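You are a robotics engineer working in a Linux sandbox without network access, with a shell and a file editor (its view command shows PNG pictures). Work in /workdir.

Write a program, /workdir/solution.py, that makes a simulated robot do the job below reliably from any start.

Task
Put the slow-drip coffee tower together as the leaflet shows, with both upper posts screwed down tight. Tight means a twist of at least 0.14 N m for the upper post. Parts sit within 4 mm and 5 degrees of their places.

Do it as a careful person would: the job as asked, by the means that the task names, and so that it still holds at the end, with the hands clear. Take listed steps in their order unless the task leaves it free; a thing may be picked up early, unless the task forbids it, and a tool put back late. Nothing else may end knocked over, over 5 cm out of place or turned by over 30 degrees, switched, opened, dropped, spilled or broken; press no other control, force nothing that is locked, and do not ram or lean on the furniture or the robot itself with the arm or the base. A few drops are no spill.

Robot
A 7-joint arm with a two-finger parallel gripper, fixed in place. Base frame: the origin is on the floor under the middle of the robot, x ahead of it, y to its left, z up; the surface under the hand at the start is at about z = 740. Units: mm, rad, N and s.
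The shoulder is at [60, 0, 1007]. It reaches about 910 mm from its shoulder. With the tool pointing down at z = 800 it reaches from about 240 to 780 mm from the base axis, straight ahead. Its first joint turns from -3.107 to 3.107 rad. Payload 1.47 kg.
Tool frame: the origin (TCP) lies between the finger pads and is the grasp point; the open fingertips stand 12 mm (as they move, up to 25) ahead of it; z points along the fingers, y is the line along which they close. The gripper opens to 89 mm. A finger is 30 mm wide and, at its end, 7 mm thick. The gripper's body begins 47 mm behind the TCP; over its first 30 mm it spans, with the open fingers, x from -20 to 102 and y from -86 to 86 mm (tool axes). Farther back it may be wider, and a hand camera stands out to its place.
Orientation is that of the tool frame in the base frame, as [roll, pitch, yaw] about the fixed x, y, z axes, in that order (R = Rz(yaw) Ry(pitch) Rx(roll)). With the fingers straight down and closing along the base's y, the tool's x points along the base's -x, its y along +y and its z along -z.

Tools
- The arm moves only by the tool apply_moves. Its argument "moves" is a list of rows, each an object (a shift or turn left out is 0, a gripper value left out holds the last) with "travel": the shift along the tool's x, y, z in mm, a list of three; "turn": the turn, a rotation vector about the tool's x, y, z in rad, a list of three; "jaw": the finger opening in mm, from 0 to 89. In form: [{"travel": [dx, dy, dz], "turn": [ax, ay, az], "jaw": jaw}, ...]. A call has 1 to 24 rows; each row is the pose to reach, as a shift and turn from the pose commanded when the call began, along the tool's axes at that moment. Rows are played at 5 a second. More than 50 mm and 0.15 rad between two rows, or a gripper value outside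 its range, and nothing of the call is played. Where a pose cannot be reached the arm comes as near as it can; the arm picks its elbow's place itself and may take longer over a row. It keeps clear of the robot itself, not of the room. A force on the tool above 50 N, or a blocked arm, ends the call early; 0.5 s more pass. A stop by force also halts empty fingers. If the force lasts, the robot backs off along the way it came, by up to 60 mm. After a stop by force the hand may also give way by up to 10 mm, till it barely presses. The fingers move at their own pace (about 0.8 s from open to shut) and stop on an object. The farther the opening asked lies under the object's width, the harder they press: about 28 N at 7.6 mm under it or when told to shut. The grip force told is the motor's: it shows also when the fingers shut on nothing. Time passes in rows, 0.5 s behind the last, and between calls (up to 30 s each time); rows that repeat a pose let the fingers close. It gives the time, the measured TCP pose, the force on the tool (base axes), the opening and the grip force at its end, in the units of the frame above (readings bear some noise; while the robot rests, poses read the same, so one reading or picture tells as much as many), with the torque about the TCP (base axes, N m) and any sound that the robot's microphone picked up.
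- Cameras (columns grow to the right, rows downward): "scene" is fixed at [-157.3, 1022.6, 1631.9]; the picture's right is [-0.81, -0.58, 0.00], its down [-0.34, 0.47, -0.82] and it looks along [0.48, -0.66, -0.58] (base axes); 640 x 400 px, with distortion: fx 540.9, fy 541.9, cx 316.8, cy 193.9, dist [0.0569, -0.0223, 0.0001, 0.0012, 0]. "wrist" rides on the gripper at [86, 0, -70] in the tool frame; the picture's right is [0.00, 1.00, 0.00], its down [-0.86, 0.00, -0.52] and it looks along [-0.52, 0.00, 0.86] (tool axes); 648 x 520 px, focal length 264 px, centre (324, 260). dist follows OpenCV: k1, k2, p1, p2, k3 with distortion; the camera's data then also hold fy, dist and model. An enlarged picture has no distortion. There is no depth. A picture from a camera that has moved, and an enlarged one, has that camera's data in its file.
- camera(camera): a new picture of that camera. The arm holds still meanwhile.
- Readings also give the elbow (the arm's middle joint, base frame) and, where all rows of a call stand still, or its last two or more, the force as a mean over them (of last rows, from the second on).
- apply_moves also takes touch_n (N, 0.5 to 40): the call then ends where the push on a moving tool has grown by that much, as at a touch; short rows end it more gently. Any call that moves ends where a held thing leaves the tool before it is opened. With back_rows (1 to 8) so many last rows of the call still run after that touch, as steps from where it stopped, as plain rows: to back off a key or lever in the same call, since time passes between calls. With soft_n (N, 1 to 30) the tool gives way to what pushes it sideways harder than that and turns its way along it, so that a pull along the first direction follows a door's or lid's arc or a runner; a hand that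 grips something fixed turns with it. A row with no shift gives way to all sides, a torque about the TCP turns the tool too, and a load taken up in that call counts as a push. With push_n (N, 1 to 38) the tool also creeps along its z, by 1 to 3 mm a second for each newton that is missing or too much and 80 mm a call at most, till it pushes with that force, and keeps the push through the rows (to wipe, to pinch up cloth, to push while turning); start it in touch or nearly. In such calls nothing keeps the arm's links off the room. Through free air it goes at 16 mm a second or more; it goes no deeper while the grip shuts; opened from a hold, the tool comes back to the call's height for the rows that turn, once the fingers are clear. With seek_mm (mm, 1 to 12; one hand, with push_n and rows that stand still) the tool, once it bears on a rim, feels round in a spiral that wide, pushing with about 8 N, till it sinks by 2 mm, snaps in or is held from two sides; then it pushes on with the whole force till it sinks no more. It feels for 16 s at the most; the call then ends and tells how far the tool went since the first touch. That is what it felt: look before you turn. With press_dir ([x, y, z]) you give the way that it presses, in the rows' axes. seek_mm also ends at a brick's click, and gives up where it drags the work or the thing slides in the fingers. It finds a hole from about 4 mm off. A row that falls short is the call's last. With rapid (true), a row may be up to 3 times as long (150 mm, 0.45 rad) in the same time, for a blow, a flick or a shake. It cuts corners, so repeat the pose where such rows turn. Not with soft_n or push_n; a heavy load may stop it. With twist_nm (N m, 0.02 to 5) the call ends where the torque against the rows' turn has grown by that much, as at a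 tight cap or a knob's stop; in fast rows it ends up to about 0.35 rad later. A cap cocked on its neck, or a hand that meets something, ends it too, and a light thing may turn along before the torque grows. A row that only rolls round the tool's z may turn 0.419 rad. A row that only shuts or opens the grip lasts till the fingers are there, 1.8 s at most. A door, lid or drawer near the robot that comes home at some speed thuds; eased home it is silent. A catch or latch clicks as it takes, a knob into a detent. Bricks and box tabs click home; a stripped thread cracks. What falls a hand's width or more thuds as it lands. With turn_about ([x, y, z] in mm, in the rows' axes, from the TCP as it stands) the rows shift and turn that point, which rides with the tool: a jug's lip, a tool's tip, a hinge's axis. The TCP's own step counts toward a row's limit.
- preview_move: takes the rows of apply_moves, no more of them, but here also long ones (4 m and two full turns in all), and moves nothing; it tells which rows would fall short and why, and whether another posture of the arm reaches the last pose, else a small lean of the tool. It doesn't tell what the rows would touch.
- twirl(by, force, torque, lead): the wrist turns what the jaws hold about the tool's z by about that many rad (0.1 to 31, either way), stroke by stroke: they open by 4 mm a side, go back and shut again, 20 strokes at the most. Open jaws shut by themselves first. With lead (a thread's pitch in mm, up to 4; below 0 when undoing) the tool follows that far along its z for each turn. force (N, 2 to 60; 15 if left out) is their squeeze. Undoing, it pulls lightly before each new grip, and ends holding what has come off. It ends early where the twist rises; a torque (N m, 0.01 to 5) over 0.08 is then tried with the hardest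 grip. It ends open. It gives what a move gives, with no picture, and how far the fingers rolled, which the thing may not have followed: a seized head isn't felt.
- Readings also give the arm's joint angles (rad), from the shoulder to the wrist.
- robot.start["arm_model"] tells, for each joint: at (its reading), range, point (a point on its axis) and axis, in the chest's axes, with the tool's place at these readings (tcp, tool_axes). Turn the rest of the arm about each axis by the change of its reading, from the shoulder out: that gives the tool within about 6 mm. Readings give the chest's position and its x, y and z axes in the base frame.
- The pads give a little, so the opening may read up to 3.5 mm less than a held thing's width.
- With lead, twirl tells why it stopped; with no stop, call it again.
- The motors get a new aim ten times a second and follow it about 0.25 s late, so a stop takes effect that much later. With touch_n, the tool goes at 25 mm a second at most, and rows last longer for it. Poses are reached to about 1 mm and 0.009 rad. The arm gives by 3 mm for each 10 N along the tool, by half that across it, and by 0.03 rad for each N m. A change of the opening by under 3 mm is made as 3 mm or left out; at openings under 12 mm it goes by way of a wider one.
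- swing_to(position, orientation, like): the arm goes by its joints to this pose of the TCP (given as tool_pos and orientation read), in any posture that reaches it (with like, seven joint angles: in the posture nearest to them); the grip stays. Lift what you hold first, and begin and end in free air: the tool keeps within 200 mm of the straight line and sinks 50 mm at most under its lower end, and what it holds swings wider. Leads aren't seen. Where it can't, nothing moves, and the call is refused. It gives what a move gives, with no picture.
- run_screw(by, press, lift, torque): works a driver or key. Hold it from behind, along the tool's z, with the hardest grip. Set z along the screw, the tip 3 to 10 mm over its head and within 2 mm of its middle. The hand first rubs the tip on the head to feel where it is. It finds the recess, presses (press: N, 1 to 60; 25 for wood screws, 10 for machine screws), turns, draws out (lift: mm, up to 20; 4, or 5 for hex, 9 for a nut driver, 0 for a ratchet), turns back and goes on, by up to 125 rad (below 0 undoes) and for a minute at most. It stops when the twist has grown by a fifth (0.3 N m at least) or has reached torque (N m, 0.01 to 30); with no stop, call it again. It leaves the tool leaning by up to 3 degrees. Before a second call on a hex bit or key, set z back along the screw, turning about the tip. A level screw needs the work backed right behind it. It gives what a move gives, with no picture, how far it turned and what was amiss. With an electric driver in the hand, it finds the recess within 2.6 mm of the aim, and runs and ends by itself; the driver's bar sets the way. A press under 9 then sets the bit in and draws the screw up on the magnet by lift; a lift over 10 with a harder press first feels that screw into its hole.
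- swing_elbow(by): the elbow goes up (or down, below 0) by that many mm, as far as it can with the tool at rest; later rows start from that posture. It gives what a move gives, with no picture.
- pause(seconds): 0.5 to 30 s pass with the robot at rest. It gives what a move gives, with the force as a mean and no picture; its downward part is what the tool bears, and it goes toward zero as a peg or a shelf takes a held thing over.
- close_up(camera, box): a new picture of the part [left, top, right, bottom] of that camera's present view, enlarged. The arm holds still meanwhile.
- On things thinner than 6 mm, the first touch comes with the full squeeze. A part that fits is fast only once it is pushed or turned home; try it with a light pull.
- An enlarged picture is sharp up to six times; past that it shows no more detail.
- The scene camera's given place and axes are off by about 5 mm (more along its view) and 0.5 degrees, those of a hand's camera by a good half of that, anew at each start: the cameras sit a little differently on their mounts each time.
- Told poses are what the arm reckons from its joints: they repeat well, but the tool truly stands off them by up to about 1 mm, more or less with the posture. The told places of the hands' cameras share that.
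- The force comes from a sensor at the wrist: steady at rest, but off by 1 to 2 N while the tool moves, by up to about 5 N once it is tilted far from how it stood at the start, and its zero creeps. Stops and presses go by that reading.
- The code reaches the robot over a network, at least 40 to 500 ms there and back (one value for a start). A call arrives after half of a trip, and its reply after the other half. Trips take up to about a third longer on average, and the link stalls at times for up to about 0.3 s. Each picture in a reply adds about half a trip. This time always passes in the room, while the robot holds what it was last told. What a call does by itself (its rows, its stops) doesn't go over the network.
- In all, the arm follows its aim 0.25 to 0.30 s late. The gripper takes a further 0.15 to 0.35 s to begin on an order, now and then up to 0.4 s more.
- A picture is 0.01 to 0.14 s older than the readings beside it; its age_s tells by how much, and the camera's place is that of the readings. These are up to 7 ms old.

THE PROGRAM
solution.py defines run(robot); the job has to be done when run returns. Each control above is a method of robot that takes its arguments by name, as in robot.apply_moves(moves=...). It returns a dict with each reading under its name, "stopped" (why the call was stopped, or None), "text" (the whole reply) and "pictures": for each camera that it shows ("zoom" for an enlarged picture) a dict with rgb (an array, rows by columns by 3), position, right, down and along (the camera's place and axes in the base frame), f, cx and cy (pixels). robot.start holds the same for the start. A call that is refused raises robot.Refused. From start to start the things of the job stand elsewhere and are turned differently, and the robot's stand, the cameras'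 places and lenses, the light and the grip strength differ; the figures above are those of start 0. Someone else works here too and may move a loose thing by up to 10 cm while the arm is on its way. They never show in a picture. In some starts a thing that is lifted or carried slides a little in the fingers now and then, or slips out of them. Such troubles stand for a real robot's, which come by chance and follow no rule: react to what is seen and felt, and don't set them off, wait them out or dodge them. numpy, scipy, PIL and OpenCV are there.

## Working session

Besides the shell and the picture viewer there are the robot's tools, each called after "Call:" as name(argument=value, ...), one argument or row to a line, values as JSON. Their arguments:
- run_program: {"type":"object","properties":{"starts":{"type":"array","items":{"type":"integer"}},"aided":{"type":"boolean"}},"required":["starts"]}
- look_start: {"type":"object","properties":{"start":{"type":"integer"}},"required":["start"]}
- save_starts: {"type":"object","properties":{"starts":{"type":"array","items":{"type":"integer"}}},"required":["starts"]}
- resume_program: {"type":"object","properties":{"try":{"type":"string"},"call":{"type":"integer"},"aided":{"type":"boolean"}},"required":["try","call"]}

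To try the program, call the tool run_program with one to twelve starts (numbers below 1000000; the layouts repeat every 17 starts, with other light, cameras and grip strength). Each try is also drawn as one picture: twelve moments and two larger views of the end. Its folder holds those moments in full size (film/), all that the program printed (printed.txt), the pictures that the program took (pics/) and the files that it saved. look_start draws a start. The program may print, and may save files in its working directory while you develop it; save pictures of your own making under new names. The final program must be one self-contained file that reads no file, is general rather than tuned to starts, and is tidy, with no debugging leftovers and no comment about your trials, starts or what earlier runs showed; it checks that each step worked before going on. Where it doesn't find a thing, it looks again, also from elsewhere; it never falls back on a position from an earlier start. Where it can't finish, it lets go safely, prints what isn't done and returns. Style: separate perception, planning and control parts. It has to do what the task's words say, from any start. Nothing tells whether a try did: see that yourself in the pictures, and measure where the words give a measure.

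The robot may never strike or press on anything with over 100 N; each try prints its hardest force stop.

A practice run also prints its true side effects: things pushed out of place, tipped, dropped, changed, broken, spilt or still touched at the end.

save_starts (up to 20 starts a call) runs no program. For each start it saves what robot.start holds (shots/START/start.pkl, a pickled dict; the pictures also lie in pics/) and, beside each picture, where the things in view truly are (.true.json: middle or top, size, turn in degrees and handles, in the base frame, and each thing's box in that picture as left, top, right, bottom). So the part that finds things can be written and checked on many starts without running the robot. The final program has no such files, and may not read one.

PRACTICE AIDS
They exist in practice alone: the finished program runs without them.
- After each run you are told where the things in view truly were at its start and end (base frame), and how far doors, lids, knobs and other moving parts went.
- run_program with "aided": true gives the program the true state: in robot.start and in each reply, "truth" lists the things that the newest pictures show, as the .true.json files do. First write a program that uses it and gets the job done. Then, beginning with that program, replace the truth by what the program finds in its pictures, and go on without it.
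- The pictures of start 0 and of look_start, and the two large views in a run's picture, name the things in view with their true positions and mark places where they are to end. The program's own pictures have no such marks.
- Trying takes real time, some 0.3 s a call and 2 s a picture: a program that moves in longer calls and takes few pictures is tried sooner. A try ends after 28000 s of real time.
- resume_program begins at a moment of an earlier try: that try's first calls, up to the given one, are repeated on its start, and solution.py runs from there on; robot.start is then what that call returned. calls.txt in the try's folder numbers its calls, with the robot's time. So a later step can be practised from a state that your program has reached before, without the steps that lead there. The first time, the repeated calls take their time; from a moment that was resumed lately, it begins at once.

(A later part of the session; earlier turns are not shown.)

```bash
cd /workdir && cat src/5_*.py
```

```text
# ======================================================================================
# Planning: reach, room, grasps and routes
# ======================================================================================

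STEP_SHIFT, STEP_TURN = 36.0, 0.125     # between two poses of a path
TIGHT, ROOMY = 1.5, 20.0                # the least clearance at a grasp or a seat, and on the way between them
LIFT = 22.0                             # takes a part out of its holder
CRUISING_HEIGHT = 95.0                  # above the table on long ways, in case a thing has been moved there
HEADROOM = 76.0                         # above the table, under the tower's lower shelf and what hangs from it
POST_GRIP = 71.0                        # the TCP's height above the shelf as the turning of a post begins


def line(start, end, shift=STEP_SHIFT, turn=STEP_TURN):
    """Poses along the straight way from start to end, the start left out."""
    length = max(np.linalg.norm((end - start)[:3, 3]) / shift, np.linalg.norm(turn_of(end @ inverse(start))) / turn)
    return [between(start, end, share) for share in np.linspace(0, 1, max(1, int(np.ceil(length))) + 1)[1:]]


def backed_off(tool, distance):
    return shifted(tool, -distance * tool[:3, 2])


def at_rest(thing):
    """A thing as it will lie once it is let go: upright, if it is tipped little enough to right itself."""
    rights_itself = angle_between(thing.axis, UP) < np.radians(thing.kind.rights_from + 1)
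    return stood_up(thing, thing.points[:, 2].min()) if rights_itself else thing


class Kinematics:
    """The arm's joints, with the elbow kept in the upright plane through the shoulder."""

    FREE_JOINTS = [0, 1, 3, 4, 5, 6]

    def __init__(self, start):
        model, chest = start["arm_model"], pose(start["chest position"], np.array(start["chest axes"]).T)
        self.zero, self.home = np.array(model["at"]), tool_pose(start)
        self.pivots, self.axes = apply(chest, np.array(model["point"])), unit(model["axis"] @ chest[:3, :3].T)
        self.low, self.high = (np.array(model["range"]) + [0.1, -0.1]).T
        self.low[[1, 3]], self.high[3] = (-1.4, 0.5), 2.95
        self.shoulder = self.pivots[1]

    def forward(self, joints):
        """The tool's pose, and a point on each joint's axis with the direction of that axis."""
        frame, pivots, axes = np.eye(4), [], []
        for pivot, axis, angle in zip(self.pivots, self.axes, joints - self.zero):
            pivots.append(apply(frame, pivot))
            axes.append(frame[:3, :3] @ axis)
            turn = rotation(axis * angle)
            frame = frame @ pose(pivot - turn @ pivot, turn)
        return frame @ self.home, np.array(pivots), np.array(axes)

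    def solve(self, tool, near=None):
        """Joint angles for a pose of the tool, or None if it is out of reach."""
        if near is None:
            near = np.array([heading(backed_off(tool, 200)[:3, 3] - self.shoulder), 0.1, 0, 1.6, 0, 1.3, 0])
            offset = inverse(self.forward(near)[0]) @ tool
            near[6] = np.arctan2(offset[1, 0] - offset[0, 1], offset[0, 0] + offset[1, 1])
        joints = np.clip(near, self.low, self.high)
        for _ in range(25):
            reached, pivots, axes = self.forward(joints)
            error = np.r_[(tool - reached)[:3, 3] / 300, cv2.Rodrigues(tool[:3, :3] @ reached[:3, :3].T)[0][:, 0]]
            if np.abs(error).max() < 1e-3:
                return joints
            slopes = np.c_[np.cross(axes, reached[:3, 3] - pivots) / 300, axes][self.FREE_JOINTS]
            change = slopes @ np.linalg.solve(slopes.T @ slopes + 1e-3 * np.eye(6), error)
            joints[self.FREE_JOINTS] += change / max(1.0, 2 * np.abs(change).max())
            joints = np.clip(joints, self.low, self.high)
        return None

    def at_ease(self, tool):
        """Joint angles for a pose that the arm reaches with something to spare, or None."""
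        joints = self.solve(tool)
        return joints if joints is not None and np.minimum(joints - self.low, self.high - joints).min() > 0.12 else None

    def underside(self, joints):
        """Points under the forearm and the wrist."""
        elbow, _, wrist, flange = self.forward(joints)[1][3:]
        spine = np.vstack([np.linspace(elbow, wrist, 12), np.linspace(wrist, flange, 5)])
        return (spine[:, None] + np.vstack([circle(55, -30, 25)[0], circle(25, -62, 25)[0]])).reshape(-1, 3)


class Terrain:
    """The height of whatever is on and round the table, as seen from above or from a lower ceiling."""

    CELL, MARGINS = PLAN_CELL / 3, (TIGHT, 3.0, 5.0, 8.0, 13.0, ROOMY)

    def __init__(self, table, things, ceiling=np.inf):
        self.table, self.things, self.ceiling = table, things, table.height + HEADROOM
        self.roofs = [thing for thing in things if thing.kind is SHELF and thing.frame[2, 3] > self.ceiling]
        self.heights = np.kron(table.height + table.surroundings, np.ones((3, 3))).astype(np.float32)
        for points in (thing.points for thing in things):
            points = points[points[:, 2] < ceiling]
            np.maximum.at(self.heights, self.cells(points), points[:, 2])
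        self.heights = cv2.morphologyEx(self.heights, cv2.MORPH_CLOSE, np.ones((3, 3), np.uint8))
        self.grown, heights, done = {}, self.heights, 0
        for margin in self.MARGINS:
            heights = cv2.dilate(heights, disc(round(margin / self.CELL) - done))
            self.grown[margin], done = heights + margin, round(margin / self.CELL)

    @cached_property
    def beneath(self):
        return Terrain(self.table, self.things, self.ceiling)

    def cells(self, points):
        whole = ((points[..., :2] - FLOOR_PLAN[0, 0, :2]) / self.CELL + 1.5).astype(int)
        whole = np.clip(whole, 0, np.array(self.heights.shape) - 1)
        return whole[..., 0], whole[..., 1]

    def open_spot(self):
        """The middle of a wide, flat and handy patch of the table or of a board."""
        table, spots = self.table, []
        for height in (table.height, table.height + BOARD_TOP):
            flat = np.uint8(table.top & (np.abs(self.heights[1::3, 1::3] - height) < 2))
            width = np.minimum(PLAN_CELL * cv2.distanceTransform(flat, cv2.DIST_L2, 3), 90)
            merit = width - np.abs(np.linalg.norm(FLOOR_PLAN, axis=2) - 520) / 8
            spots.append((merit.max(), FLOOR_PLAN.reshape(-1, 3)[merit.argmax()] + height * UP))
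        return max(spots, key=lambda spot: spot[0])[1]

    def room(self, points):
        """The widest of the margins that all these points keep, or 0."""
        cells, kept = self.cells(points), 0.0
        for margin in self.MARGINS:
            if (points[:, 2] < self.grown[margin][cells]).any():
                break
            kept = margin
        return kept

    def room_beneath(self, points):
        """The same for points that may be under the tower's shelves."""
        low = points[:, 2] < self.ceiling - 4
        return min(self.room(points[~low]), self.beneath.room(points[low])) if self.roofs else self.room(points)

    def lanes(self, part):
        """The ways along which a part can slide without meeting anything or nearing the table's edge."""
        ways = [far * level(k * np.pi / 12) for far, k in product((25, 50, 80), range(24))]
        return [way for way in ways if self.table.top[tuple(np.array(self.cells(part.middle + way + 60 * unit(way))) // 3)]
                and all(self.room_beneath(part.points + far * unit(way) + 4 * UP) for far in spread(8, np.linalg.norm(way), 6))]

    def dropped(self, part):
        """The part let down on what is under it."""
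        floor = (self.beneath if self.roofs else self).heights[self.cells(part.points)]
        return Thing(part.kind, shifted(part.frame, (floor - part.points[:, 2]).max() * UP))

    def covers(self, points):
        """Whether any of these points is under a shelf of the tower."""
        low = points[points[:, 2] < self.ceiling] * [1, 1, 0]
        return any((roof.distance(low + roof.middle[2] * UP) < 6).any() for roof in self.roofs)


@dataclass(eq=False)
class Hold:
    """A way to have a part in the fingers."""

    kind: Kind
    frame: np.ndarray       # the part's pose in the tool frame
    width: float
    cost: float = 0.0

    @cached_property
    def points(self):
        return apply(self.frame, self.kind.shape.points)

    @property
    def depth(self):
        """How far the hand has to back off for the fingers to be clear of the part."""
        return fingertip(self.width) - self.points[np.abs(self.points[:, 0]) < 30, 2].min() + 8

    def tool_for(self, frame, like):
        """The tool's pose that puts the part in this frame, spun about its axis to stay nearest to another pose."""
        held = like @ self.frame
        if self.kind.round:
            frame = pose(frame[:3, 3], held[:3, :3] @ axes_along(frame[:3, 2] @ held[:3, :3]))
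        elif frame[:3, 0] @ held[:3, 0] < 0:
            frame = frame @ turned(np.pi * UP)
        return frame @ inverse(self.frame)

    def can_lift(self, frame):
        """Whether a part in this frame can be held so without the fingers pointing upward."""
        return abs(angle_between(self.frame[:3, 2], -UP) - angle_between(frame[:3, 2], UP)) < np.pi / 2 + 0.05

    @cached_property
    def fits(self):
        """Whether the hand can slide onto the part, and touches it with the pads alone even if a little off."""
        def gap(opening, shift):
            return self.kind.shape.distance(apply(inverse(self.frame), hand_points(opening) + shift)).min()

        return (all(gap(self.width + 1.6, off * self.frame[:3, 2]) > 0.3 for off in (-2.2, 2.2))
                and all(gap(self.width + 6, -back * UP) > 1.7 for back in (0, 6, 12, 20)))


@cache
def holds(kind):
    """The ways to hold a kind of part, the best first: square, deep and in the middle of the pads."""
    found = {}
    offsets = (0, -7, 7, -11, 11) if kind.round else (0, -25, 25, -50, 50, -75, 75, -100, 100, -110, 110)
    pitches = range(-165, 181, 15) if kind.round else range(-45, 46, 15)
    for (width, low, high), degrees, offset in product(kind.grips, pitches, offsets):
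        pitch, tip = np.radians(degrees), fingertip(width)
        axes = rotation(pitch * Y) @ rotation(np.pi * Y)
        lowest = max(low, high - 30) if abs(degrees) < 50 else low
        border = min(3, (high - low) / 2)
        for height, inset in product(spread(lowest + border, high - border, 12), (2, 3.5, 5.5, 7.5, 11, 17)):
            aside = offset * X if kind.round else axes @ (offset * X)
            hold = Hold(kind, pose(aside + (tip - inset) * UP - height * axes[:, 2], axes), width)
            strip = lattice([0] if kind.round else np.arange(-124, 125, 4), [0], np.arange(low + 0.25, high, 0.5))
            x, _, z = apply(hold.frame, strip).T
            on_pad = (np.abs(x) < 13.5) & (z < tip - 1.2) & (z > tip - 38)
            contact = 0.5 * on_pad.sum() * (1 if kind.round else 0.3)
            if contact >= min(6.5, high - low):
                hold.cost = (1.2 * abs(pitch) + 14 / min(contact, 24) + abs(x[on_pad].mean()) / 15
                             + abs(offset) / 40 * (not kind.round) + 0.3 * (width != kind.grips[0][0]))
                found.setdefault((width, degrees, *np.round(hold.frame[:3, 3] / 1.5)), hold)
    return sorted(found.values(), key=lambda hold: hold.cost)


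def poses_behind(part, way):
    """Poses of the tool with its shut fingers just behind a part, as seen along a level way; the squarest first."""
    hand, heights = hand_points(0), part.points[:, 2]
    tips = hand[hand[:, 2] > fingertip(0) - 40][::4]
    backs = -np.arange(0, part.kind.shape.radius + 40, 2)[:, None] * way
    for skew, pitch, quarter in product((0, -0.5, 0.5), (0, 0.3, -0.3, 0.6, 0.9), range(4)):
        axes = rotation((heading(way) + skew + quarter * np.pi / 2) * UP) @ rotation(-pitch * Y) @ rotation(np.pi * X)
        for aside, share in product((0, -8, 8, -16, 16), (0.3, 0.6)):
            spot = part.middle + aside * np.cross(UP, way) - fingertip(0) * axes[:, 2]
            tool = pose([*spot[:2], heights.min() + share * min(np.ptp(heights), 30) - (hand @ axes[2]).min()], axes)
            gaps = part.distance(apply(tool, tips) + backs[:, None]).min(1)
            if gaps.min() < -1 and gaps[-1] > 3:
                yield shifted(tool, backs[np.flatnonzero(gaps <= 3)[-1] + 1])


@dataclass
class Stance:
    """A pose of the tool at a grasp or a seat, and how wide the fingers open there."""

    tool: np.ndarray
    opening: float
    cost: float = 0.0
    tuck: float = 0.0       # how far the hand has to back off before there is nothing above it


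@dataclass
class Transfer:
    hold: Hold
    pick: Stance
    seat: np.ndarray
    place: Stance

    @property
    def cost(self):
        return self.hold.cost + self.pick.cost + self.place.cost


@dataclass
class Route:
    """Poses of the tool: up out of a cramped place, legs through open air (with joint angles), and down into another."""

    out: list
    legs: list
    down: list


class Planner:
    def __init__(self, kinematics):
        self.kinematics = kinematics

    def reaches(self, tool, terrain):
        joints = self.kinematics.at_ease(tool)
        return joints is not None and terrain.room(self.kinematics.underside(joints)) >= 8

    def access(self, tool, hold, opening, terrain, tucks):
        """The room for the hand at a grasp and on its way out, with the first of these tucks that frees it."""
        hand, room = hand_points(hold.width, opening), ROOMY
        for tuck in tucks:
            frame = backed_off(tool, tuck)
            room = terrain.room_beneath(apply(frame, hand[::9])) and min(room, terrain.room_beneath(apply(frame, hand)))
            held = apply(frame, hold.points)
            if not room or (tuck and not terrain.room_beneath(held + 4 * UP)):
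                break
            if not terrain.covers(np.vstack([apply(frame, hand), held])):
                return min(room, terrain.room(apply(backed_off(tool, max(tuck, hold.depth)), hand))), tuck
        return 0.0, 0.0

    def stance(self, frame, hold, terrain, rise, limit=np.inf, tucks=(0,)):
        """The best stance for a part with this pose and hold, from which the hand can also rise so far."""
        if hold.kind.round:
            frame = pose(frame[:3, 3], axes_along(frame[:3, 2]))
            spins = heading(frame[:3, 2]) + np.arange(24) * np.pi / 12
            attitudes = [turned(spin * UP) for spin in spins]
        else:
            attitudes = [np.eye(4), turned(np.pi * UP)]
        options = []
        for attitude in attitudes:
            tool = frame @ attitude @ inverse(hold.frame)
            outward = unit((tool[:3, 3] - self.kinematics.shoulder) * [1, 1, 0])
            cost = 0.5 * (1 - tool[:3, 0] @ unit(outward + UP)) + (1 + tool[2, 2]) * (1.5 - outward @ tool[:3, 2])
            cost += abs(tool[2, 1])
            if tool[2, 2] < 0.05 and cost < limit:
                for gap, dearer in ((6, 0), (3.5, 0.6)):
                    room, tuck = self.access(tool, hold, hold.width + 2 * gap, terrain, tucks)
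                    if room:
                        options.append(Stance(tool, hold.width + 2 * gap, cost + dearer + 5 / room + tuck / 40, tuck))
                    if room >= 8:
                        break
        for option in sorted(options, key=lambda option: option.cost):
            if option.cost < limit and all(self.reaches(tool, terrain) for tool in (
                    shifted(backed_off(option.tool, option.tuck), rise * UP), option.tool,
                    backed_off(option.tool, max(option.tuck, hold.depth)))):
                return option
        return None

    def grasp(self, part, hold, terrain, limit=np.inf):
        """The best stance for taking a part with this hold, or None."""
        if hold.can_lift(part.frame) and hold.fits:
            return self.stance(part.frame, hold, terrain, LIFT, limit, range(0, 101, 10))
        return None

    def transfer(self, part, seat, terrain, choice=None):
        """The best way to take a part to a seat, by any hold or by one of a choice; None if there is none."""
        best, least = None, np.inf
        for hold in choice or holds(part.kind):
            if hold.cost + 0.8 < least and hold.can_lift(seat):
                pick = self.grasp(part, hold, terrain, least - hold.cost - 0.4)
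                place = pick and self.stance(seat, hold, terrain, part.kind.entry + 12, least - hold.cost - pick.cost)
                if place:
                    best = Transfer(hold, pick, seat, place)
                    least = best.cost
        return best

    def can_grasp(self, part, terrain):
        return any(self.grasp(part, hold, terrain) for hold in holds(part.kind))

    def removal(self, part, berths, terrain, seat=None):
        """The way to the first of these berths that a part can be taken to, if possible one that leads on to a seat."""
        choice, first = [hold for hold in holds(part.kind) if self.grasp(part, hold, terrain)], None
        for berth in berths if choice else ():
            transfer = self.transfer(part, berth, terrain, choice)
            if transfer and (seat is None or self.transfer(at_rest(Thing(part.kind, berth)), seat, terrain)):
                return transfer
            first = first or transfer
        return first

    def push(self, part, way, terrain):
        """A path on which the shut fingers come in behind a part and push it that way, or None."""
        hand = hand_points(0)
        for tool in poses_behind(part, unit(way)):
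            entry, end = backed_off(tool, 80), shifted(tool, way)
            if (terrain.room_beneath(apply(tool, hand[::9])) and not terrain.covers(apply(entry, hand))
                    and all(terrain.room_beneath(apply(at, hand)) for at in line(entry, tool, 8) + line(tool, end, 8))
                    and all(part.distance(apply(at, hand)).min() > TIGHT for at in line(entry, tool, 8))
                    and all(self.reaches(at, terrain) for at in (entry, tool, end))):
                return [entry, tool, end]
        return None

    def dislodging(self, part, terrain):
        """The path of a push that brings a part to where it can be grasped, or None."""
        for way in terrain.lanes(part):
            path = self.push(part, way, terrain)
            if path and self.can_grasp(terrain.dropped(Thing(part.kind, shifted(part.frame, way))), terrain):
                return path
        return None

    def over_post(self, seat):
        """The pose for turning a post: along its axis, or leaning as little as the arm's reach demands; or None."""
        outward = level(heading(seat[:3, 3] - self.kinematics.shoulder))
        upright = rotation(heading(outward) * UP) @ rotation(np.pi * X)
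        tools = (pose(apply(seat, POST_GRIP * UP), rotation(lean * np.cross(outward, UP)) @ upright)
                 for lean in np.radians(np.arange(7)))
        return next((tool for tool in tools if self.kinematics.at_ease(tool) is not None), None)

    def climb(self, tool, body, terrain):
        """Poses straight above the tool, drawn in or out where the arm's reach demands it, with their joint angles."""
        inward = unit((self.kinematics.shoulder - tool[:3, 3]) * [1, 1, 0])
        ladder, joints = [], None
        for _ in range(14):
            for draw in (0, 10, -10, 22, -22, 35):
                rung = shifted(tool, 25 * UP * bool(ladder) + draw * inward)
                joints = self.kinematics.solve(rung, ladder[-1][1] if ladder else None)
                if joints is not None and (not draw or not ladder or terrain.room(apply(rung, body)) >= 3):
                    break
            else:
                return ladder
            tool = rung
            ladder.append((tool, joints))
        return ladder

    def route(self, start, goal, body, terrain):
        """The way up from the start, over all that is in the way and down to the goal, or None."""
        up, down = self.climb(start, body, terrain), self.climb(goal, body, terrain)
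        clear = [next((k for k, (tool, _) in enumerate(ladder) if terrain.room(apply(tool, body)) >= ROOMY), None)
                 for ladder in (up, down)]
        if None in clear:
            return None
        lowest = min(up[clear[0]][0][2, 3], down[clear[1]][0][2, 3])
        if np.linalg.norm((goal - start)[:2, 3]) > 220:
            lowest = max(lowest, terrain.table.height + CRUISING_HEIGHT - (body @ start[2, :3]).min())
        for height in np.arange(0, 400, 25) + lowest:
            top = [max(first, sum(tool[2, 3] < height for tool, _ in ladder[:-1]))
                   for first, ladder in zip(clear, (up, down))]
            crossing = self.arc(up[top[0]][1], down[top[1]][1], body, terrain)
            if crossing:
                return Route([tool for tool, _ in up[1:clear[0] + 1]],
                             [up[clear[0] + 1:top[0] + 1], crossing, down[clear[1]:top[1]][::-1]],
                             [tool for tool, _ in down[:clear[1]][::-1]])
        return None

    def arc(self, start, end, body, terrain):
        """The tool's poses, with the joint angles, as these turn evenly from start to end; None if that isn't clear."""
        poses = []
        for joints in np.linspace(start, end, 2 + int(np.abs(end - start) @ [40, 40, 0, 30, 12, 14, 9])):
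            tool = self.kinematics.forward(joints)[0]
            if terrain.room(apply(tool, body)) < ROOMY or terrain.room(self.kinematics.underside(joints)) < 8:
                return None
            poses.append((tool, joints))
        return poses

    def aimed(self, eye, target, mount):
        """The tool's pose that puts the camera at the eye, with the target in view ahead of the fingers."""
        outward = level(heading(eye - self.kinematics.shoulder))
        side, ray = np.cross(UP, outward), unit(target - eye)
        ray = unit(ray - 0.7 * (ray @ side) * side)
        across = unit(np.cross(ray, outward))
        axes = np.c_[np.cross(across, ray), across, ray] @ rotation(0.24 * Y)
        return pose(eye - axes @ mount[:3, 3], axes)

    def vantage(self, target, bearing, distance, mount, terrain):
        """A pose for a slanting look at the target from about that bearing (0 is from beyond it), or None."""
        options = product(np.arange(-4, 5) * 0.35, (0.62, 0.4, 0.2), (0, 60, 130, 220))
        for turn, slant, farther in sorted(options, key=lambda option: np.abs(option) @ [1, -3, 1 / 150]):
            away = level(heading(target - self.kinematics.shoulder) + bearing + turn)
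            eye = target + (distance + farther) * (np.sin(slant) * away + np.cos(slant) * UP)
            tool = self.aimed(eye, target, mount)
            if terrain.room(apply(tool, hand_points(WIDEST_OPENING))) >= ROOMY and self.reaches(tool, terrain):
                return tool
        return None

    def lookouts(self, tool, body, held, target, sight_from, terrain, others, last=None):
        """Two poses near the tool's, turned like it or more steeply, from which the camera sees the target from apart."""
        options, probes, lean = [], target.probes, angle_between(tool[:3, 2], -UP)
        steeper = [rotation(unit(np.cross(tool[:3, 2], -UP)) * (lean - 0.35))] if lean > 0.6 else []
        asides = [np.zeros(3)] + [far * level(heading(tool[:3, 1]) + k * np.pi / 4) for far in (50, 100) for k in range(8)]
        for turn, aside, rise in product([np.eye(3)] + steeper, asides, (20, 60, 110, 170)):
            candidate = pose(tool[:3, 3] + aside + rise * UP, turn @ tool[:3, :3])
            if terrain.room(apply(candidate, body[::5])) >= ROOMY:
                sight = sight_from(candidate)
                if held:
                    sight.mask(Thing(held.kind, candidate @ held.frame))
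                shown = probes[sight.shows(probes, others)]
                if len(shown) > 3:
                    options.append((len(shown) / np.linalg.norm(sight.eye - target.middle) ** 0.5, candidate))
        chosen = [] if last is None else [last]
        while len(chosen) < 2:
            rays = [sight_from(candidate).eye - target.middle for candidate in chosen]
            options.sort(key=lambda option: -option[0] * np.prod(
                [min(angle_between(ray, sight_from(option[1]).eye - target.middle), 0.55) for ray in rays]))
            best = next((candidate for _, candidate in options if self.reaches(candidate, terrain)
                         and terrain.room(apply(candidate, body)) >= ROOMY), None)
            if best is None:
                break
            chosen.insert(0, best)
        return chosen
```

```bash
cd /workdir && cat src/6_*.py; sed -n 1,250p src/7_*.py
```

```text
# ======================================================================================
# Control
# ======================================================================================

class Trouble(Exception):
    """Something has not gone as planned."""


class OutOfReach(Trouble):
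    """The arm could not go all the way, though nothing stopped it."""


class Arm:
    """The robot's moves and the hand's readings.

    Rows count from the pose last commanded, which the hand only reaches to within a millimetre. That pose,
    the aim, is reckoned from the rows sent and from the readings since the last stop.
    """

    def __init__(self, robot):
        self.robot = robot
        self.note(robot.start)
        self.reckon()

    def note(self, reply):
        self.tool, self.joints = tool_pose(reply), np.array(reply["joint angles"])
        self.opening, self.force = reply["opening"], np.array(reply["wrist_force"])
        return reply

    def reckon(self, sent=None):
        if sent is None or self.off_by(sent) > 3:
            self.aim, self.readings = self.tool, 1
        else:
            self.readings = min(self.readings + 1, 8)
            self.aim = between(sent, self.tool, 1 / self.readings)

    def off_by(self, target):
        """How far the hand is from a pose, at its worst within a finger's length."""
        error = inverse(self.tool) @ target
        return np.linalg.norm(error[:3, 3]) + 60 * np.linalg.norm(turn_of(error))

    def play(self, poses, **options):
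        """Plays the poses as rows; gives why they were stopped, if they were."""
        while poses:
            batch, poses = poses[:24], poses[24:]
            steps = [inverse(self.aim) @ target for target in batch]
            rows = [{"travel": step[:3, 3].tolist(), "turn": turn_of(step).tolist()} for step in steps]
            stopped = self.note(self.robot.apply_moves(moves=rows, **options))["stopped"]
            self.reckon(None if stopped else batch[-1])
            if stopped or (poses and self.off_by(batch[-1]) > 8):
                return stopped
        return None

    def follow(self, path):
        """Goes along a path through free air, easing in and out."""
        if not path:
            return
        fine = [tool for a, b in zip([self.aim] + path, path) for tool in line(a, b, STEP_SHIFT / 8, STEP_TURN / 8)]
        rows = [fine[k] for k in range(min(3, len(fine) - 1), len(fine) - 3, 8)] + fine[-3:-2] + fine[-1:]
        stopped = self.play(rows)
        if stopped:
            raise Trouble(f"a move was stopped ({stopped})")
        if self.off_by(path[-1]) > 15:
            raise OutOfReach("a move fell short")

    def feel(self, path, step=5.0, touch=6.0):
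        """Goes slowly along a path; tells whether it was stopped short of the end, as by a touch."""
        rows = [tool for a, b in zip([self.aim] + path, path) for tool in line(a, b, step, 0.04)]
        return self.play(rows, touch_n=touch) is not None or self.off_by(path[-1]) > 8

    def lower(self, home):
        """Lowers the hand till it bears on something, giving way to lead-ins; tells how far short of home it is."""
        goal, short = shifted(home, -4 * UP), np.inf
        while True:
            self.feel([goal], 1.5, 5)
            before, short = short, (self.tool - home)[2, 3]
            if short < 1.5 or short > before - 0.7:
                return short
            goal[:2, 3] = self.tool[:2, 3]

    def seek(self, home, push):
        """Feels round for the hole under the hand and presses down there; tells how far short of home it ends."""
        down = -UP @ self.aim[:3, :3]
        self.note(self.robot.apply_moves(moves=4 * [{}], push_n=push, seek_mm=3.0, press_dir=down.tolist()))
        self.reckon()
        return (self.tool - home)[2, 3]

    def jaw(self, opening):
        self.note(self.robot.apply_moves(moves=[{"jaw": float(opening)}]))

    def swing(self, tool, joints):
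        """Goes by the joints to a pose, in the posture nearest to these; tells whether the robot would."""
        angles = Rotation.from_matrix(tool[:3, :3]).as_euler("xyz")
        try:
            reply = self.note(self.robot.swing_to(position=tool[:3, 3].tolist(), orientation=angles.tolist(),
                                                  like=joints.tolist()))
        except self.robot.Refused:
            return False
        self.aim, self.readings = (self.tool, 1) if reply["stopped"] else (tool, 4)
        return not reply["stopped"]

    def repose(self, joints):
        """Brings the arm back to a posture that it has strayed from, by small steps and with the tool in place."""
        if abs(self.joints[2]) > 0.45 or abs(self.joints[4] - joints[4]) > 1.5:
            for like in np.linspace(self.joints, joints, 2 + int(np.abs(joints - self.joints).max() / 0.4))[1:]:
                self.swing(self.aim, like)

    def travel(self, leg):
        """Follows poses through open air in their postures, a few at a time where the wrist is nearly straight."""
        while leg:
            count = next((k + 1 for k, (_, joints) in enumerate(leg)
                          if abs(joints[5]) < 0.5 and np.abs(joints - leg[0][1]).max() > 0.35), len(leg))
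            self.repose(leg[0][1])
            self.follow([tool for tool, _ in leg[:count]])
            self.repose(leg[count - 1][1])
            leg = leg[count:]

    def unwind(self):
        """Rolls the wrist back to the middle of its range."""
        self.follow([self.aim @ turned(-share * self.joints[6] * UP) for share in (0.5, 1.0)])

    def twirl(self, **arguments):
        reply = self.note(self.robot.twirl(**arguments))
        self.reckon()
        return reply


class Camera:
    """The hand camera."""

    def __init__(self, robot, arm):
        self.robot, self.arm, self.correction = robot, arm, np.eye(4)
        picture = robot.start["pictures"]["wrist"]
        self.mount = inverse(arm.tool) @ camera_pose(picture)
        self.focal, self.centre = picture["f"], np.array([picture["cx"], picture["cy"]])
        self.size = np.array(picture["rgb"].shape[1::-1])

    def sight_from(self, tool):
        return Sight(tool @ self.mount @ self.correction, self.focal, self.centre, self.size, tool, self.arm.opening)

    def whole(self, aim):
        picture = self.robot.camera(camera="wrist")["pictures"]["wrist"]
        return View(picture, self.mount, self.correction, self.arm.opening, aim)

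    def close_up(self, points, border):
        """An enlarged picture of these points and so many mm round them."""
        sight, aim = self.sight_from(self.arm.tool), points.mean(0)
        pixels, border = sight.project(points), border * self.focal / max(sight.depth(aim), 30)
        low, high = (np.clip(corner, 0, self.size) for corner in (pixels.min(0) - border, pixels.max(0) + border))
        extent = self.size * np.clip(((high - low) / self.size).max(), 0.2, 1)
        corner = np.clip((low + high - extent) / 2, 0, self.size - extent)
        picture = self.robot.close_up(camera="wrist", box=[*corner.tolist(), *(corner + extent).tolist()])
        return View(picture["pictures"]["zoom"], self.mount, self.correction, self.arm.opening, aim)


# ======================================================================================
# The job
# ======================================================================================

TIGHTENING_TORQUE, THREAD_PITCH, THREAD_LENGTH, POST_OPENING = 0.22, 1.0, 5.0, 36.0
FELT_WITHIN, SEATED_WITHIN, UPRIGHT_WITHIN = 2.0, 3.0, np.radians(4)
HOVER = 7.0                             # over a seat, before a part goes in
SHUT, GRIP_WITHIN = 3.0, 5.5            # the opening with nothing in the fingers, and how near a part's width it is with one
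MOST_TRIES = 7                          # at any one step of the leaflet


class Workplace:
    """What is known to be where."""

    def __init__(self):
        self.steps, self.table, self.base = leaflet(), None, None
        self.boards, self.loose, self.placed = [], [], {}

    def things(self, *but):
        return [thing for thing in (self.base, *self.boards, *self.loose, *self.placed.values())
                if thing is not None and thing not in but]

    def near(self, thing):
        """The things round this one, except those that it is made up of."""
        return [other for other in self.things(thing) if other.distance(thing.middle) < 130 + thing.kind.shape.radius
                and not (thing.kind is STAND and np.median(thing.distance(other.probes)) < 2)]

    def terrain(self, *but):
        return Terrain(self.table, self.things(*but))

    def missing(self, kind):
        return 2 - sum(thing.kind is kind for thing in self.things())

    def bearer(self, step):
        return self.placed.get(step.support, self.base)

    def landmark(self, step):
        """What to go by in finding the step's seat: its bearer, and with the base the posts once both are on."""
        posts = sum(part.kind is POST for part in self.placed.values())
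        return Thing(STAND, self.base.frame) if posts == 2 and step.support is None else self.bearer(step)

    def seat(self, step):
        """Where the step's part belongs, going by what bears it."""
        along, height = (step.support.along, step.support.height) if step.support in self.placed else (0, 0)
        return self.bearer(step).frame @ pose([step.along - along, 0, step.height - height])

    def is_seated(self, step, part, slack=1):
        off = np.linalg.norm(part.middle - Thing(step.kind, self.seat(step)).middle)
        return (off < slack * SEATED_WITHIN + THREAD_LENGTH * (step.kind is POST)
                and angle_between(part.axis, UP) < slack * UPRIGHT_WITHIN)

    def burdens(self, part):
        """The loose parts that lie on this one."""
        return [other for other in self.loose if other is not part and other.middle[2] > part.middle[2]
                and part.distance(other.points - 3 * UP).min() < min(0, part.distance(other.points).min() - 1)]

    def blockers(self, step):
        """The loose parts that lie in the step's seat or over it."""
        seated = Thing(step.kind, self.seat(step)).points[::3]
        way = np.vstack([seated + rise * UP for rise in (2, 12, 22, 32)])
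        return [part for part in self.loose if part.distance(way).min() < -1]

    def berths(self, part):
        """Poses to set a part aside in, the handiest first: upright, tipped so as to right itself, lying, or as it is."""
        kind, berths = part.kind, []
        for board, (x, y) in product(self.boards if kind.spout else (), HOLDERS):
            holder = Thing(kind, board.frame @ pose([BOARDS[board.kind] * x, y, HOLDER_TOP - kind.entry]))
            if all(other.distance(holder.middle) > 55 for other in self.loose if other is not part):
                berths.append(holder.frame)
        terrain, attitudes = self.terrain(part), []
        spot = terrain.open_spot()
        tilts = [90, 120] if kind.spout else sorted({0, kind.rights_from / 2, kind.rights_from, 90 * kind.round, 120 * kind.round})
        for tilt in np.radians(tilts):
            yaws = heading(spot) + np.radians([90, -90, 135, -135, 180, 0] if tilt or not kind.round else [0])
            attitudes += [rotation(yaw * UP) @ rotation(tilt * Y) for yaw in yaws]
        for axes in attitudes + [part.frame[:3, :3]]:
            thing = Thing(kind, pose(axes=axes))
            thing.frame = shifted(thing.frame, spot - [*thing.middle[:2], thing.points[:, 2].min()])
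            berths += [thing.frame] * bool(terrain.room(thing.points + 5 * UP))
        return berths

    def move_tower(self, frame):
        if frame[:3, 0] @ self.base.frame[:3, 0] < 0:
            frame = frame @ turned(np.pi * UP)
        motion = frame @ inverse(self.base.frame)
        for thing in (self.base, *self.placed.values()):
            thing.frame = motion @ thing.frame

    def has_left_its_seat(self, step, views):
        """Whether the views speak plainly against a placed part being where it was put."""
        part = self.placed[step]
        others = self.near(part)
        views = nearest_views(views, part, others)
        if len(views) < 2 or any(later.support is step for later in self.placed):
            return False
        there, seen = refine(part, views, FIXED, others, (2, 1)), refit(part, views, others)
        if self.is_seated(step, seen, slack=2):
            return seen.score < 0.6 * FOUND
        return there.score < 0.5 * FOUND or seen.score > max(FOUND, there.score + 0.1)

    def review(self, views):
        """Brings all this up to date from new views: refits what is there, strikes what is gone and seeks it."""
        base = Thing(BASE, self.base.frame)
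        for base in [base] if confirm(base, views, self.near(self.base)) else self.table.find(BASE, 1, views, []):
            self.move_tower(base.frame)
        for board in self.boards:
            confirm(board, views, self.near(board))
        for step in reversed(self.steps):
            if step in self.placed and self.has_left_its_seat(step, views):
                self.loose.append(self.placed.pop(step))
        lost = [part for part in self.loose if not confirm(part, views, self.near(part))]
        self.loose = [part for part in self.loose if part not in lost]
        for kind in filter(self.missing, PARTS):
            self.look_for(kind, views, [part for part in lost if part.kind is kind])
        for step in self.steps:
            if step not in self.placed and step.support in (None, *self.placed):
                for part in [part for part in self.loose if part.kind is step.kind and self.is_seated(step, part)][:1]:
                    self.loose.remove(part)
                    self.placed[step] = Thing(step.kind, self.seat(step))

    def look_for(self, kind, views, lost):
        """Looks for the missing parts of a kind, first where the lost ones were."""
        spots = [np.r_[thing.middle[:2], thing.points[:, 2].min()] for thing in lost]
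        if kind is POST:
            pegs = [apply(board.frame, np.array([BOARDS[board.kind] * PEG[0], PEG[1], 0])) for board in self.boards]
            spots += [peg for peg in pegs if all(thing.distance(peg + 50 * UP) > 0 for thing in self.loose)]
        found = self.table.find(kind, self.missing(kind), views, self.things(), spots)
        self.loose += found
        if kind is SHELF and len(self.boards) < 2:
            boards = [self.table.board_under(shelf, views) for shelf in found]
            self.boards += [board for board in boards if board.score > 0.6 * FOUND]


class Job:
    def __init__(self, robot):
        self.arm, self.kinematics, self.place = Arm(robot), Kinematics(robot.start), Workplace()
        self.camera, self.planner = Camera(robot, self.arm), Planner(self.kinematics)
        self.hold, self.taken_from, self.focus = None, None, None
        self.has_bearings, self.tight = False, set()

    # ---- getting about

    def body(self):
        """Points on the hand and on what it holds, in the tool frame."""
        hand = hand_points(round(self.arm.opening))
        return np.vstack([hand, self.hold.points]) if self.hold else hand

    def go(self, goal):
        """Takes the hand, with what it holds, over everything in the way to a pose."""
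        route = self.planner.route(self.arm.aim, goal, self.body(), self.place.terrain())
        if route is None:
            raise OutOfReach("there is no clear way for the hand")
        self.arm.follow(route.out)
        for leg in route.legs:
            self.arm.travel(leg)
        if route.down and self.arm.feel(route.down):
            raise Trouble("the hand met something on its way down")

    def high_above(self, angle):
        """A pose for a wide view in that direction from the robot, and the spot that it looks at."""
        foot = self.kinematics.shoulder * [1, 1, 0] + NOMINAL_TABLE * UP
        target = foot + 540 * level(angle)
        return self.planner.aimed(foot + 440 * level(angle) + 540 * UP, target, self.camera.mount), target

    def swing(self, tool):
        """Takes the hand, which is high up already, to another such pose from whatever posture the arm is in."""
        if not self.arm.swing(tool, self.kinematics.solve(tool)):
            self.arm.unwind()
            self.arm.follow([tool])

    def withdraw(self):
        """Takes the hand up and away from everything."""
        tool = self.high_above(heading(self.arm.tool[:3, 3] - self.kinematics.shoulder))[0]
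        try:
            self.go(tool)
        except Trouble:
            self.arm.feel([shifted(self.arm.aim, max(0, tool[2, 3] - 60 - self.arm.aim[2, 3]) * UP)], touch=10)
            self.swing(tool)

    # ---- looking

    def overview(self, headings):
        """Whole pictures from high above."""
        views = []
        for angle in np.radians(headings):
            tool, target = self.high_above(angle)
            if views:
                self.arm.follow([tool])
            else:
                self.swing(tool)
            views.append(self.camera.whole(target))
        return views

    def look_round(self, points, bearings, distance, border):
        """Pictures of these points from several sides."""
        views, target = [], (points.min(0) + points.max(0)) / 2
        if (self.arm.tool[:3, 3] - target) @ np.cross(UP, target) < 0:
            bearings = bearings[::-1]
        for bearing in bearings:
            tool = self.planner.vantage(target, bearing, distance, self.camera.mount, self.place.terrain())
            if tool is not None:
                with suppress(OutOfReach):
                    self.go(tool)
                    views.append(self.camera.close_up(points, border))
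        return views

    def look_at(self, thing, tool, stiffness, last=None):
        """Refits a thing from two close pictures, taken with the hand near this pose and turned like it."""
        views, others = [], self.place.near(thing)
        for lookout in self.planner.lookouts(tool, self.body(), self.hold, thing, self.camera.sight_from,
                                             self.place.terrain(), others, last):
            self.go(lookout)
            views.append(self.camera.close_up(thing.points, 15))
            if self.hold:
                views[-1].mask(Thing(self.hold.kind, self.arm.tool @ self.hold.frame))
        seen = measure(thing, views, others, stiffness)
        if seen is None:
            self.focus = thing.middle
            self.place.table.refuted.append(Thing(thing.kind, thing.frame))
            raise Trouble(f"a {thing.kind.name} is not where it was")
        return seen

    def get_bearings(self):
        """Finds the table, the base and the boards, and calibrates the camera on the base."""
        place, wide = self.place, []
        place.loose, place.boards = [], []
        for headings in ((-25, 0, 25, 50, 75), (62, 37, 12, -12, -37, -62)):
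            wide += self.overview(headings)
            place.table = Table(wide)
            bases = place.table.find(BASE, 1, wide, [])
            if bases:
                break
        else:
            raise Trouble("the base is nowhere to be seen")
        place.base, views = bases[0], []
        for spin in (-2.2, -0.75, 0.75, 2.2):
            axes = rotation((heading(place.base.middle) + spin) * UP) @ rotation(np.pi * X)
            self.go(pose(place.base.frame[:3, 3] + 235 * UP, axes))
            views.append(self.camera.close_up(place.base.points, 12))
        views += self.look_round(place.base.points, (1.5, np.pi, -1.5), 270, 12) + wide
        place.base = calibrate(place.base, views)[0]
        place.base, self.camera.correction = calibrate(place.base, views, self.feel_plate() - PLATE)
        place.table.height = place.base.frame[2, 3]
        place.table.trace(wide)
        place.loose = place.table.find(SHELF, 2, wide, [place.base])
        boards = [place.table.board_under(shelf, wide) for shelf in place.loose]
        place.boards = [board for board in boards if board.score > 0.6 * FOUND]
        self.has_bearings = True
```

```bash
cd /workdir && sed -n 251,540p src/7_*.py
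```

```text
    def feel_plate(self):
        """The height of the base's plate, from a light touch with the shut fingers."""
        base = self.place.base.frame
        across = base[:3, 1] * np.sign(base[:3, 1] @ base[:3, 3])
        tool = pose(base[:3, 3] + (PLATE + fingertip(0)) * UP, rotation(heading(across) * UP) @ rotation(np.pi * X))
        self.arm.jaw(0)
        self.go(shifted(tool, 8 * UP))
        touched = self.arm.feel([shifted(tool, -8 * UP)], 1.0, 4)
        height = self.arm.tool[2, 3] - fingertip(0)
        self.arm.feel([shifted(self.arm.aim, 20 * UP)])
        if not touched:
            raise Trouble("the base's plate is not where it was seen")
        return height

    def survey(self):
        """Looks over the work area, ever more widely, till every part has been found."""
        place = self.place
        usual = [(zone.middle - 15 * place.table.back, 230) for zone in (place.base, *place.boards)]
        rounds = [(usual, 0.0), (place.table.zones(), 0.4), (usual, -0.5)]
        for zones, turn in rounds if self.focus is None else [([(self.focus, 160)], 0.0)] + rounds:
            views = []
            for middle, radius in sorted(zones, key=lambda zone: heading(zone[0])):
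                area = circle(radius, place.table.height + 15, 50)[0] + middle * [1, 1, 0]
                views += self.look_round(area, np.array([1.15, 2.45, -2.45, -1.15]) + turn, 140 + 1.3 * radius, 0)
            place.review(views)
            if not any(map(place.missing, PARTS)):
                break
        self.focus = None

    # ---- handling parts

    def take(self, part, transfer):
        hold, tool, opening, tuck = transfer.hold, transfer.pick.tool, transfer.pick.opening, transfer.pick.tuck
        depth = max(hold.depth, tuck)
        self.arm.jaw(opening)
        seen = self.look_at(part, shifted(backed_off(tool, tuck), hold.depth * UP), FREE, backed_off(tool, depth + 12))
        motion, part.frame = seen.frame @ inverse(part.frame), seen.frame
        tool, self.focus = motion @ tool, part.middle
        if np.linalg.norm(turn_of(motion)) > 0.4:
            raise Trouble(f"a {part.kind.name} lies otherwise than it seemed to")
        if self.arm.feel([backed_off(tool, depth), tool]):
            if self.arm.off_by(tool) > 4:
                self.let_go(opening, depth)
                raise Trouble(f"the fingers met something beside a {part.kind.name}")
            self.arm.play([backed_off(self.arm.aim, 1.5)])
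        grasped = inverse(self.arm.tool) @ part.frame
        self.arm.jaw(0)
        self.hold = Hold(part.kind, shifted(grasped, -apply(grasped, part.kind.shape.middle)[1] * Y), hold.width)
        way_out = [shifted(backed_off(self.arm.aim, back), rise * UP) for back, rise in ((0, 4), (tuck, 4), (tuck, LIFT))]
        if abs(self.arm.opening - hold.width) > GRIP_WITHIN or self.arm.feel(way_out if tuck else way_out[2:], touch=15):
            self.let_go(opening, depth)
            raise Trouble(f"a {part.kind.name} could not be lifted")
        self.place.loose.remove(part)
        self.taken_from = part.frame

    def holding(self):
        return self.hold is not None and self.arm.opening > SHUT

    def let_go(self, opening, depth):
        self.hold = None
        self.arm.jaw(opening)
        self.arm.feel([backed_off(self.arm.aim, depth + 12)])

    def check_hold(self):
        """Sees how the part sits in the fingers now; tells whether it has slid."""
        if not self.holding():
            raise Trouble(f"a {self.hold.kind.name} has slipped out of the fingers")
        held = Thing(self.hold.kind, self.arm.tool @ self.hold.frame)
        seen = refit_in_hand(held, self.camera.close_up(held.points, 22))
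        self.hold = Hold(seen.kind, inverse(self.arm.tool) @ seen.frame, self.hold.width)
        return np.linalg.norm(seen.points - held.points, axis=1).max() > 2.5

    def line_up(self, step, stance):
        """Brings the held part over its seat, as both are now seen; gives the stance with the part at home."""
        place, above = self.place, (step.kind.entry + HOVER) * UP
        seen = self.look_at(place.landmark(step), shifted(stance.tool, above), LEVEL)
        if step.support is None:
            place.move_tower(seen.frame)
        place.bearer(step).frame = seen.frame
        for look in range(5):
            if self.check_hold():
                stance = self.planner.stance(place.seat(step), self.hold, place.terrain(), above[2])
                if stance is None:
                    raise Trouble(f"a {step.kind.name} has slid too far in the fingers")
            elif look:
                break
            self.go(shifted(self.hold.tool_for(place.seat(step), stance.tool), above))
        stance = Stance(self.hold.tool_for(place.seat(step), stance.tool), stance.opening)
        self.arm.feel([shifted(stance.tool, above)])
        return stance

    def put(self, step, stance):
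        """Seats the held part, and sees that it sits right."""
        place, allowance = self.place, FELT_WITHIN + THREAD_LENGTH * (step.kind is POST)
        for push in (10.0, 16.0, 25.0):
            stance = self.line_up(step, stance)
            short = self.arm.lower(stance.tool)
            if short > allowance and self.holding():
                short = self.arm.seek(stance.tool, push)
            if short < allowance and self.holding():
                break
            self.arm.feel([shifted(self.arm.aim, (step.kind.entry + HOVER) * UP)], touch=15)
        else:
            raise Trouble(f"a {step.kind.name} does not go into its place")
        part = Thing(step.kind, place.seat(step))
        place.loose.append(part)
        self.focus = part.middle
        self.let_go(stance.opening, self.hold.depth)
        seen = refine(part, [self.camera.close_up(part.points, 12)], RESTING, place.near(part), CLOSE_REACHES)
        if seen.score < FOUND or not place.is_seated(step, seen):
            raise Trouble(f"a {step.kind.name} does not sit right")
        place.loose.remove(part)
        place.placed[step] = part

    def set_down(self, frame, stance):
        """Sets the held part down off the tower, and finds out how it has come to rest."""
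        self.go(shifted(self.hold.tool_for(frame, stance.tool), LIFT * UP))
        self.check_hold()
        home = self.hold.tool_for(frame, stance.tool)
        self.arm.feel([shifted(home, LIFT * UP)])
        if self.arm.lower(home) > 8 and self.hold.kind.spout and frame[2, 2] > 0.99:
            self.arm.seek(home, 10.0)
        part = Thing(self.hold.kind, self.arm.tool @ self.hold.frame)
        self.place.loose.append(part)
        self.focus = part.middle
        self.let_go(stance.opening, self.hold.depth)

    def clearing(self, parts, seat):
        """The part to set aside, with the way to do it: one of these, to lie more handily, or one that hems them in."""
        place, planner = self.place, self.planner
        for part in parts:
            if not place.burdens(part):
                yield part, planner.removal(part, place.berths(part), place.terrain(part), seat)
        for part in parts:
            gaps = {other: other.distance(part.probes).min() for other in place.loose if other is not part}
            neighbours = sorted((other for other in gaps if gaps[other] < 90), key=gaps.get)
            if neighbours and planner.can_grasp(part, place.terrain(part, *neighbours)):
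                neighbours.sort(key=lambda other: not planner.can_grasp(part, place.terrain(part, other)))
            else:
                neighbours = []
            for other in place.burdens(part) + neighbours:
                if not place.burdens(other):
                    berths = [berth for berth in place.berths(other) if part.distance(berth[:3, 3]) > 70]
                    yield other, planner.removal(other, berths, place.terrain(other))

    def nudge(self, part, path):
        """Pushes a part lightly with the shut fingers, and comes back the same way."""
        entry, start, end = path
        self.arm.jaw(0)
        self.go(entry)
        self.focus = part.middle + (end - start)[:3, 3]
        if not self.arm.feel([start], touch=4):
            self.arm.feel([end], 3.0, 4)
            self.arm.feel([start])
        self.arm.feel([entry])

    def make_room(self, parts, seat=None):
        """Does one thing toward freeing these parts: sets something aside or, failing that, pushes one into the open."""
        for mover, transfer in self.clearing(parts, seat):
            if transfer:
                self.take(mover, transfer)
                self.set_down(transfer.seat, transfer.place)
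                return self.survey()
        for part in parts:
            path = self.planner.dislodging(part, self.place.terrain(part))
            if path:
                self.nudge(part, path)
                return self.survey()
        raise Trouble(f"no {parts[0].kind.name} can be reached")

    def fit(self, step):
        """Takes a part of the step's kind to its seat, or makes room for that."""
        place, seat = self.place, self.place.seat(step)
        blockers, parts = place.blockers(step), [part for part in place.loose if part.kind is step.kind]
        if not parts:
            raise Trouble(f"no {step.kind.name} is to be found")
        for part in sorted(parts, key=lambda part: np.linalg.norm(part.middle - seat[:3, 3])):
            if not place.burdens(part) and blockers in ([], [part]):
                transfer = self.planner.transfer(part, seat, place.terrain(part))
                if transfer:
                    self.take(part, transfer)
                    return self.put(step, transfer.place)
        return self.make_room(blockers) if blockers else self.make_room(parts, seat)

    def tighten(self, step):
        """Screws an upper post down till it takes the torque, and sees that it has come down on the shelf."""
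        place, post = self.place, self.place.placed[step]
        tool = self.planner.over_post(place.seat(step))
        if tool is None:
            raise Trouble("a post is too far off to be turned")
        self.focus = post.middle
        self.arm.jaw(POST_OPENING)
        self.go(tool)
        resists = any("twist" in (self.arm.twirl(
            by=31.0, force=15.0, torque=TIGHTENING_TORQUE, lead=THREAD_PITCH)["stopped"] or "") for _ in range(4))
        self.arm.jaw(POST_OPENING)
        self.arm.unwind()
        seen = self.look_at(post, self.arm.aim, STANDING)
        if not resists or (seen.frame - place.seat(step))[2, 3] > SEATED_WITHIN:
            raise Trouble("a post is not screwed down")
        post.frame = seen.frame
        self.tight.add(step)

    # ---- the whole

    def pending(self):
        self.tight &= set(self.place.placed)
        return [step for step in self.place.steps
                if step not in (self.tight if step.kind is POST else self.place.placed)]

    def inspect_tower(self):
        """Looks the finished tower over from all round."""
        points = np.vstack([thing.points[::20] for thing in (self.place.base, *self.place.placed.values())])
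        self.place.review(self.look_round(points, (1.0, 2.0, np.pi, -2.0, -1.0), 330, 12))

    def empty_hand(self):
        """Sets down whatever is held: where it came from, in the open or, failing that, on what is under it."""
        if self.hold:
            self.arm.jaw(0)
        try:
            if self.holding():
                terrain, held = self.place.terrain(), Thing(self.hold.kind, self.arm.tool @ self.hold.frame)
                for frame in [self.taken_from] + self.place.berths(held):
                    stance = self.planner.stance(frame, self.hold, terrain, LIFT)
                    if stance:
                        return self.set_down(frame, stance)
        except Trouble as trouble:
            self.report(trouble)
        if self.holding():
            self.arm.feel([shifted(self.arm.aim, -400 * UP)], touch=4)
            self.let_go(self.hold.width + 12, self.hold.depth)
        if self.hold:
            self.hold, self.focus = None, self.arm.tool[:3, 3]
        return None

    def take_stock(self):
        """Empties the hand and finds out how things lie now."""
        self.empty_hand()
        if self.place.base:
            self.withdraw()
        if not self.has_bearings:
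            self.get_bearings()
        self.survey()

    def assemble(self):
        """Works through the leaflet, taking stock anew after each trouble."""
        tries, informed = Counter(), False
        while self.pending() and tries[self.pending()[0]] < MOST_TRIES:
            tries[self.pending()[0]] += 1
            try:
                if not informed:
                    self.take_stock()
                informed = True
                for step in self.pending()[:1]:
                    if step in self.place.placed:
                        self.tighten(step)
                    else:
                        self.fit(step)
                if not self.pending():
                    self.inspect_tower()
            except (Trouble, self.arm.robot.Refused) as trouble:
                self.report(trouble)
                informed = False

    def finish(self):
        """Leaves the hand empty and clear of everything."""
        try:
            self.empty_hand()
            if self.place.base:
                self.withdraw()
        except (Trouble, self.arm.robot.Refused) as trouble:
            self.report(trouble)

    def report(self, trouble):
        print(f"Trouble: {trouble}.")


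def run(robot):
    job = Job(robot)
    job.assemble()
    job.finish()
    pending = job.pending()
    print("Not done: " + ", ".join(step.kind.name for step in pending) if pending else "The tower is complete.")
```

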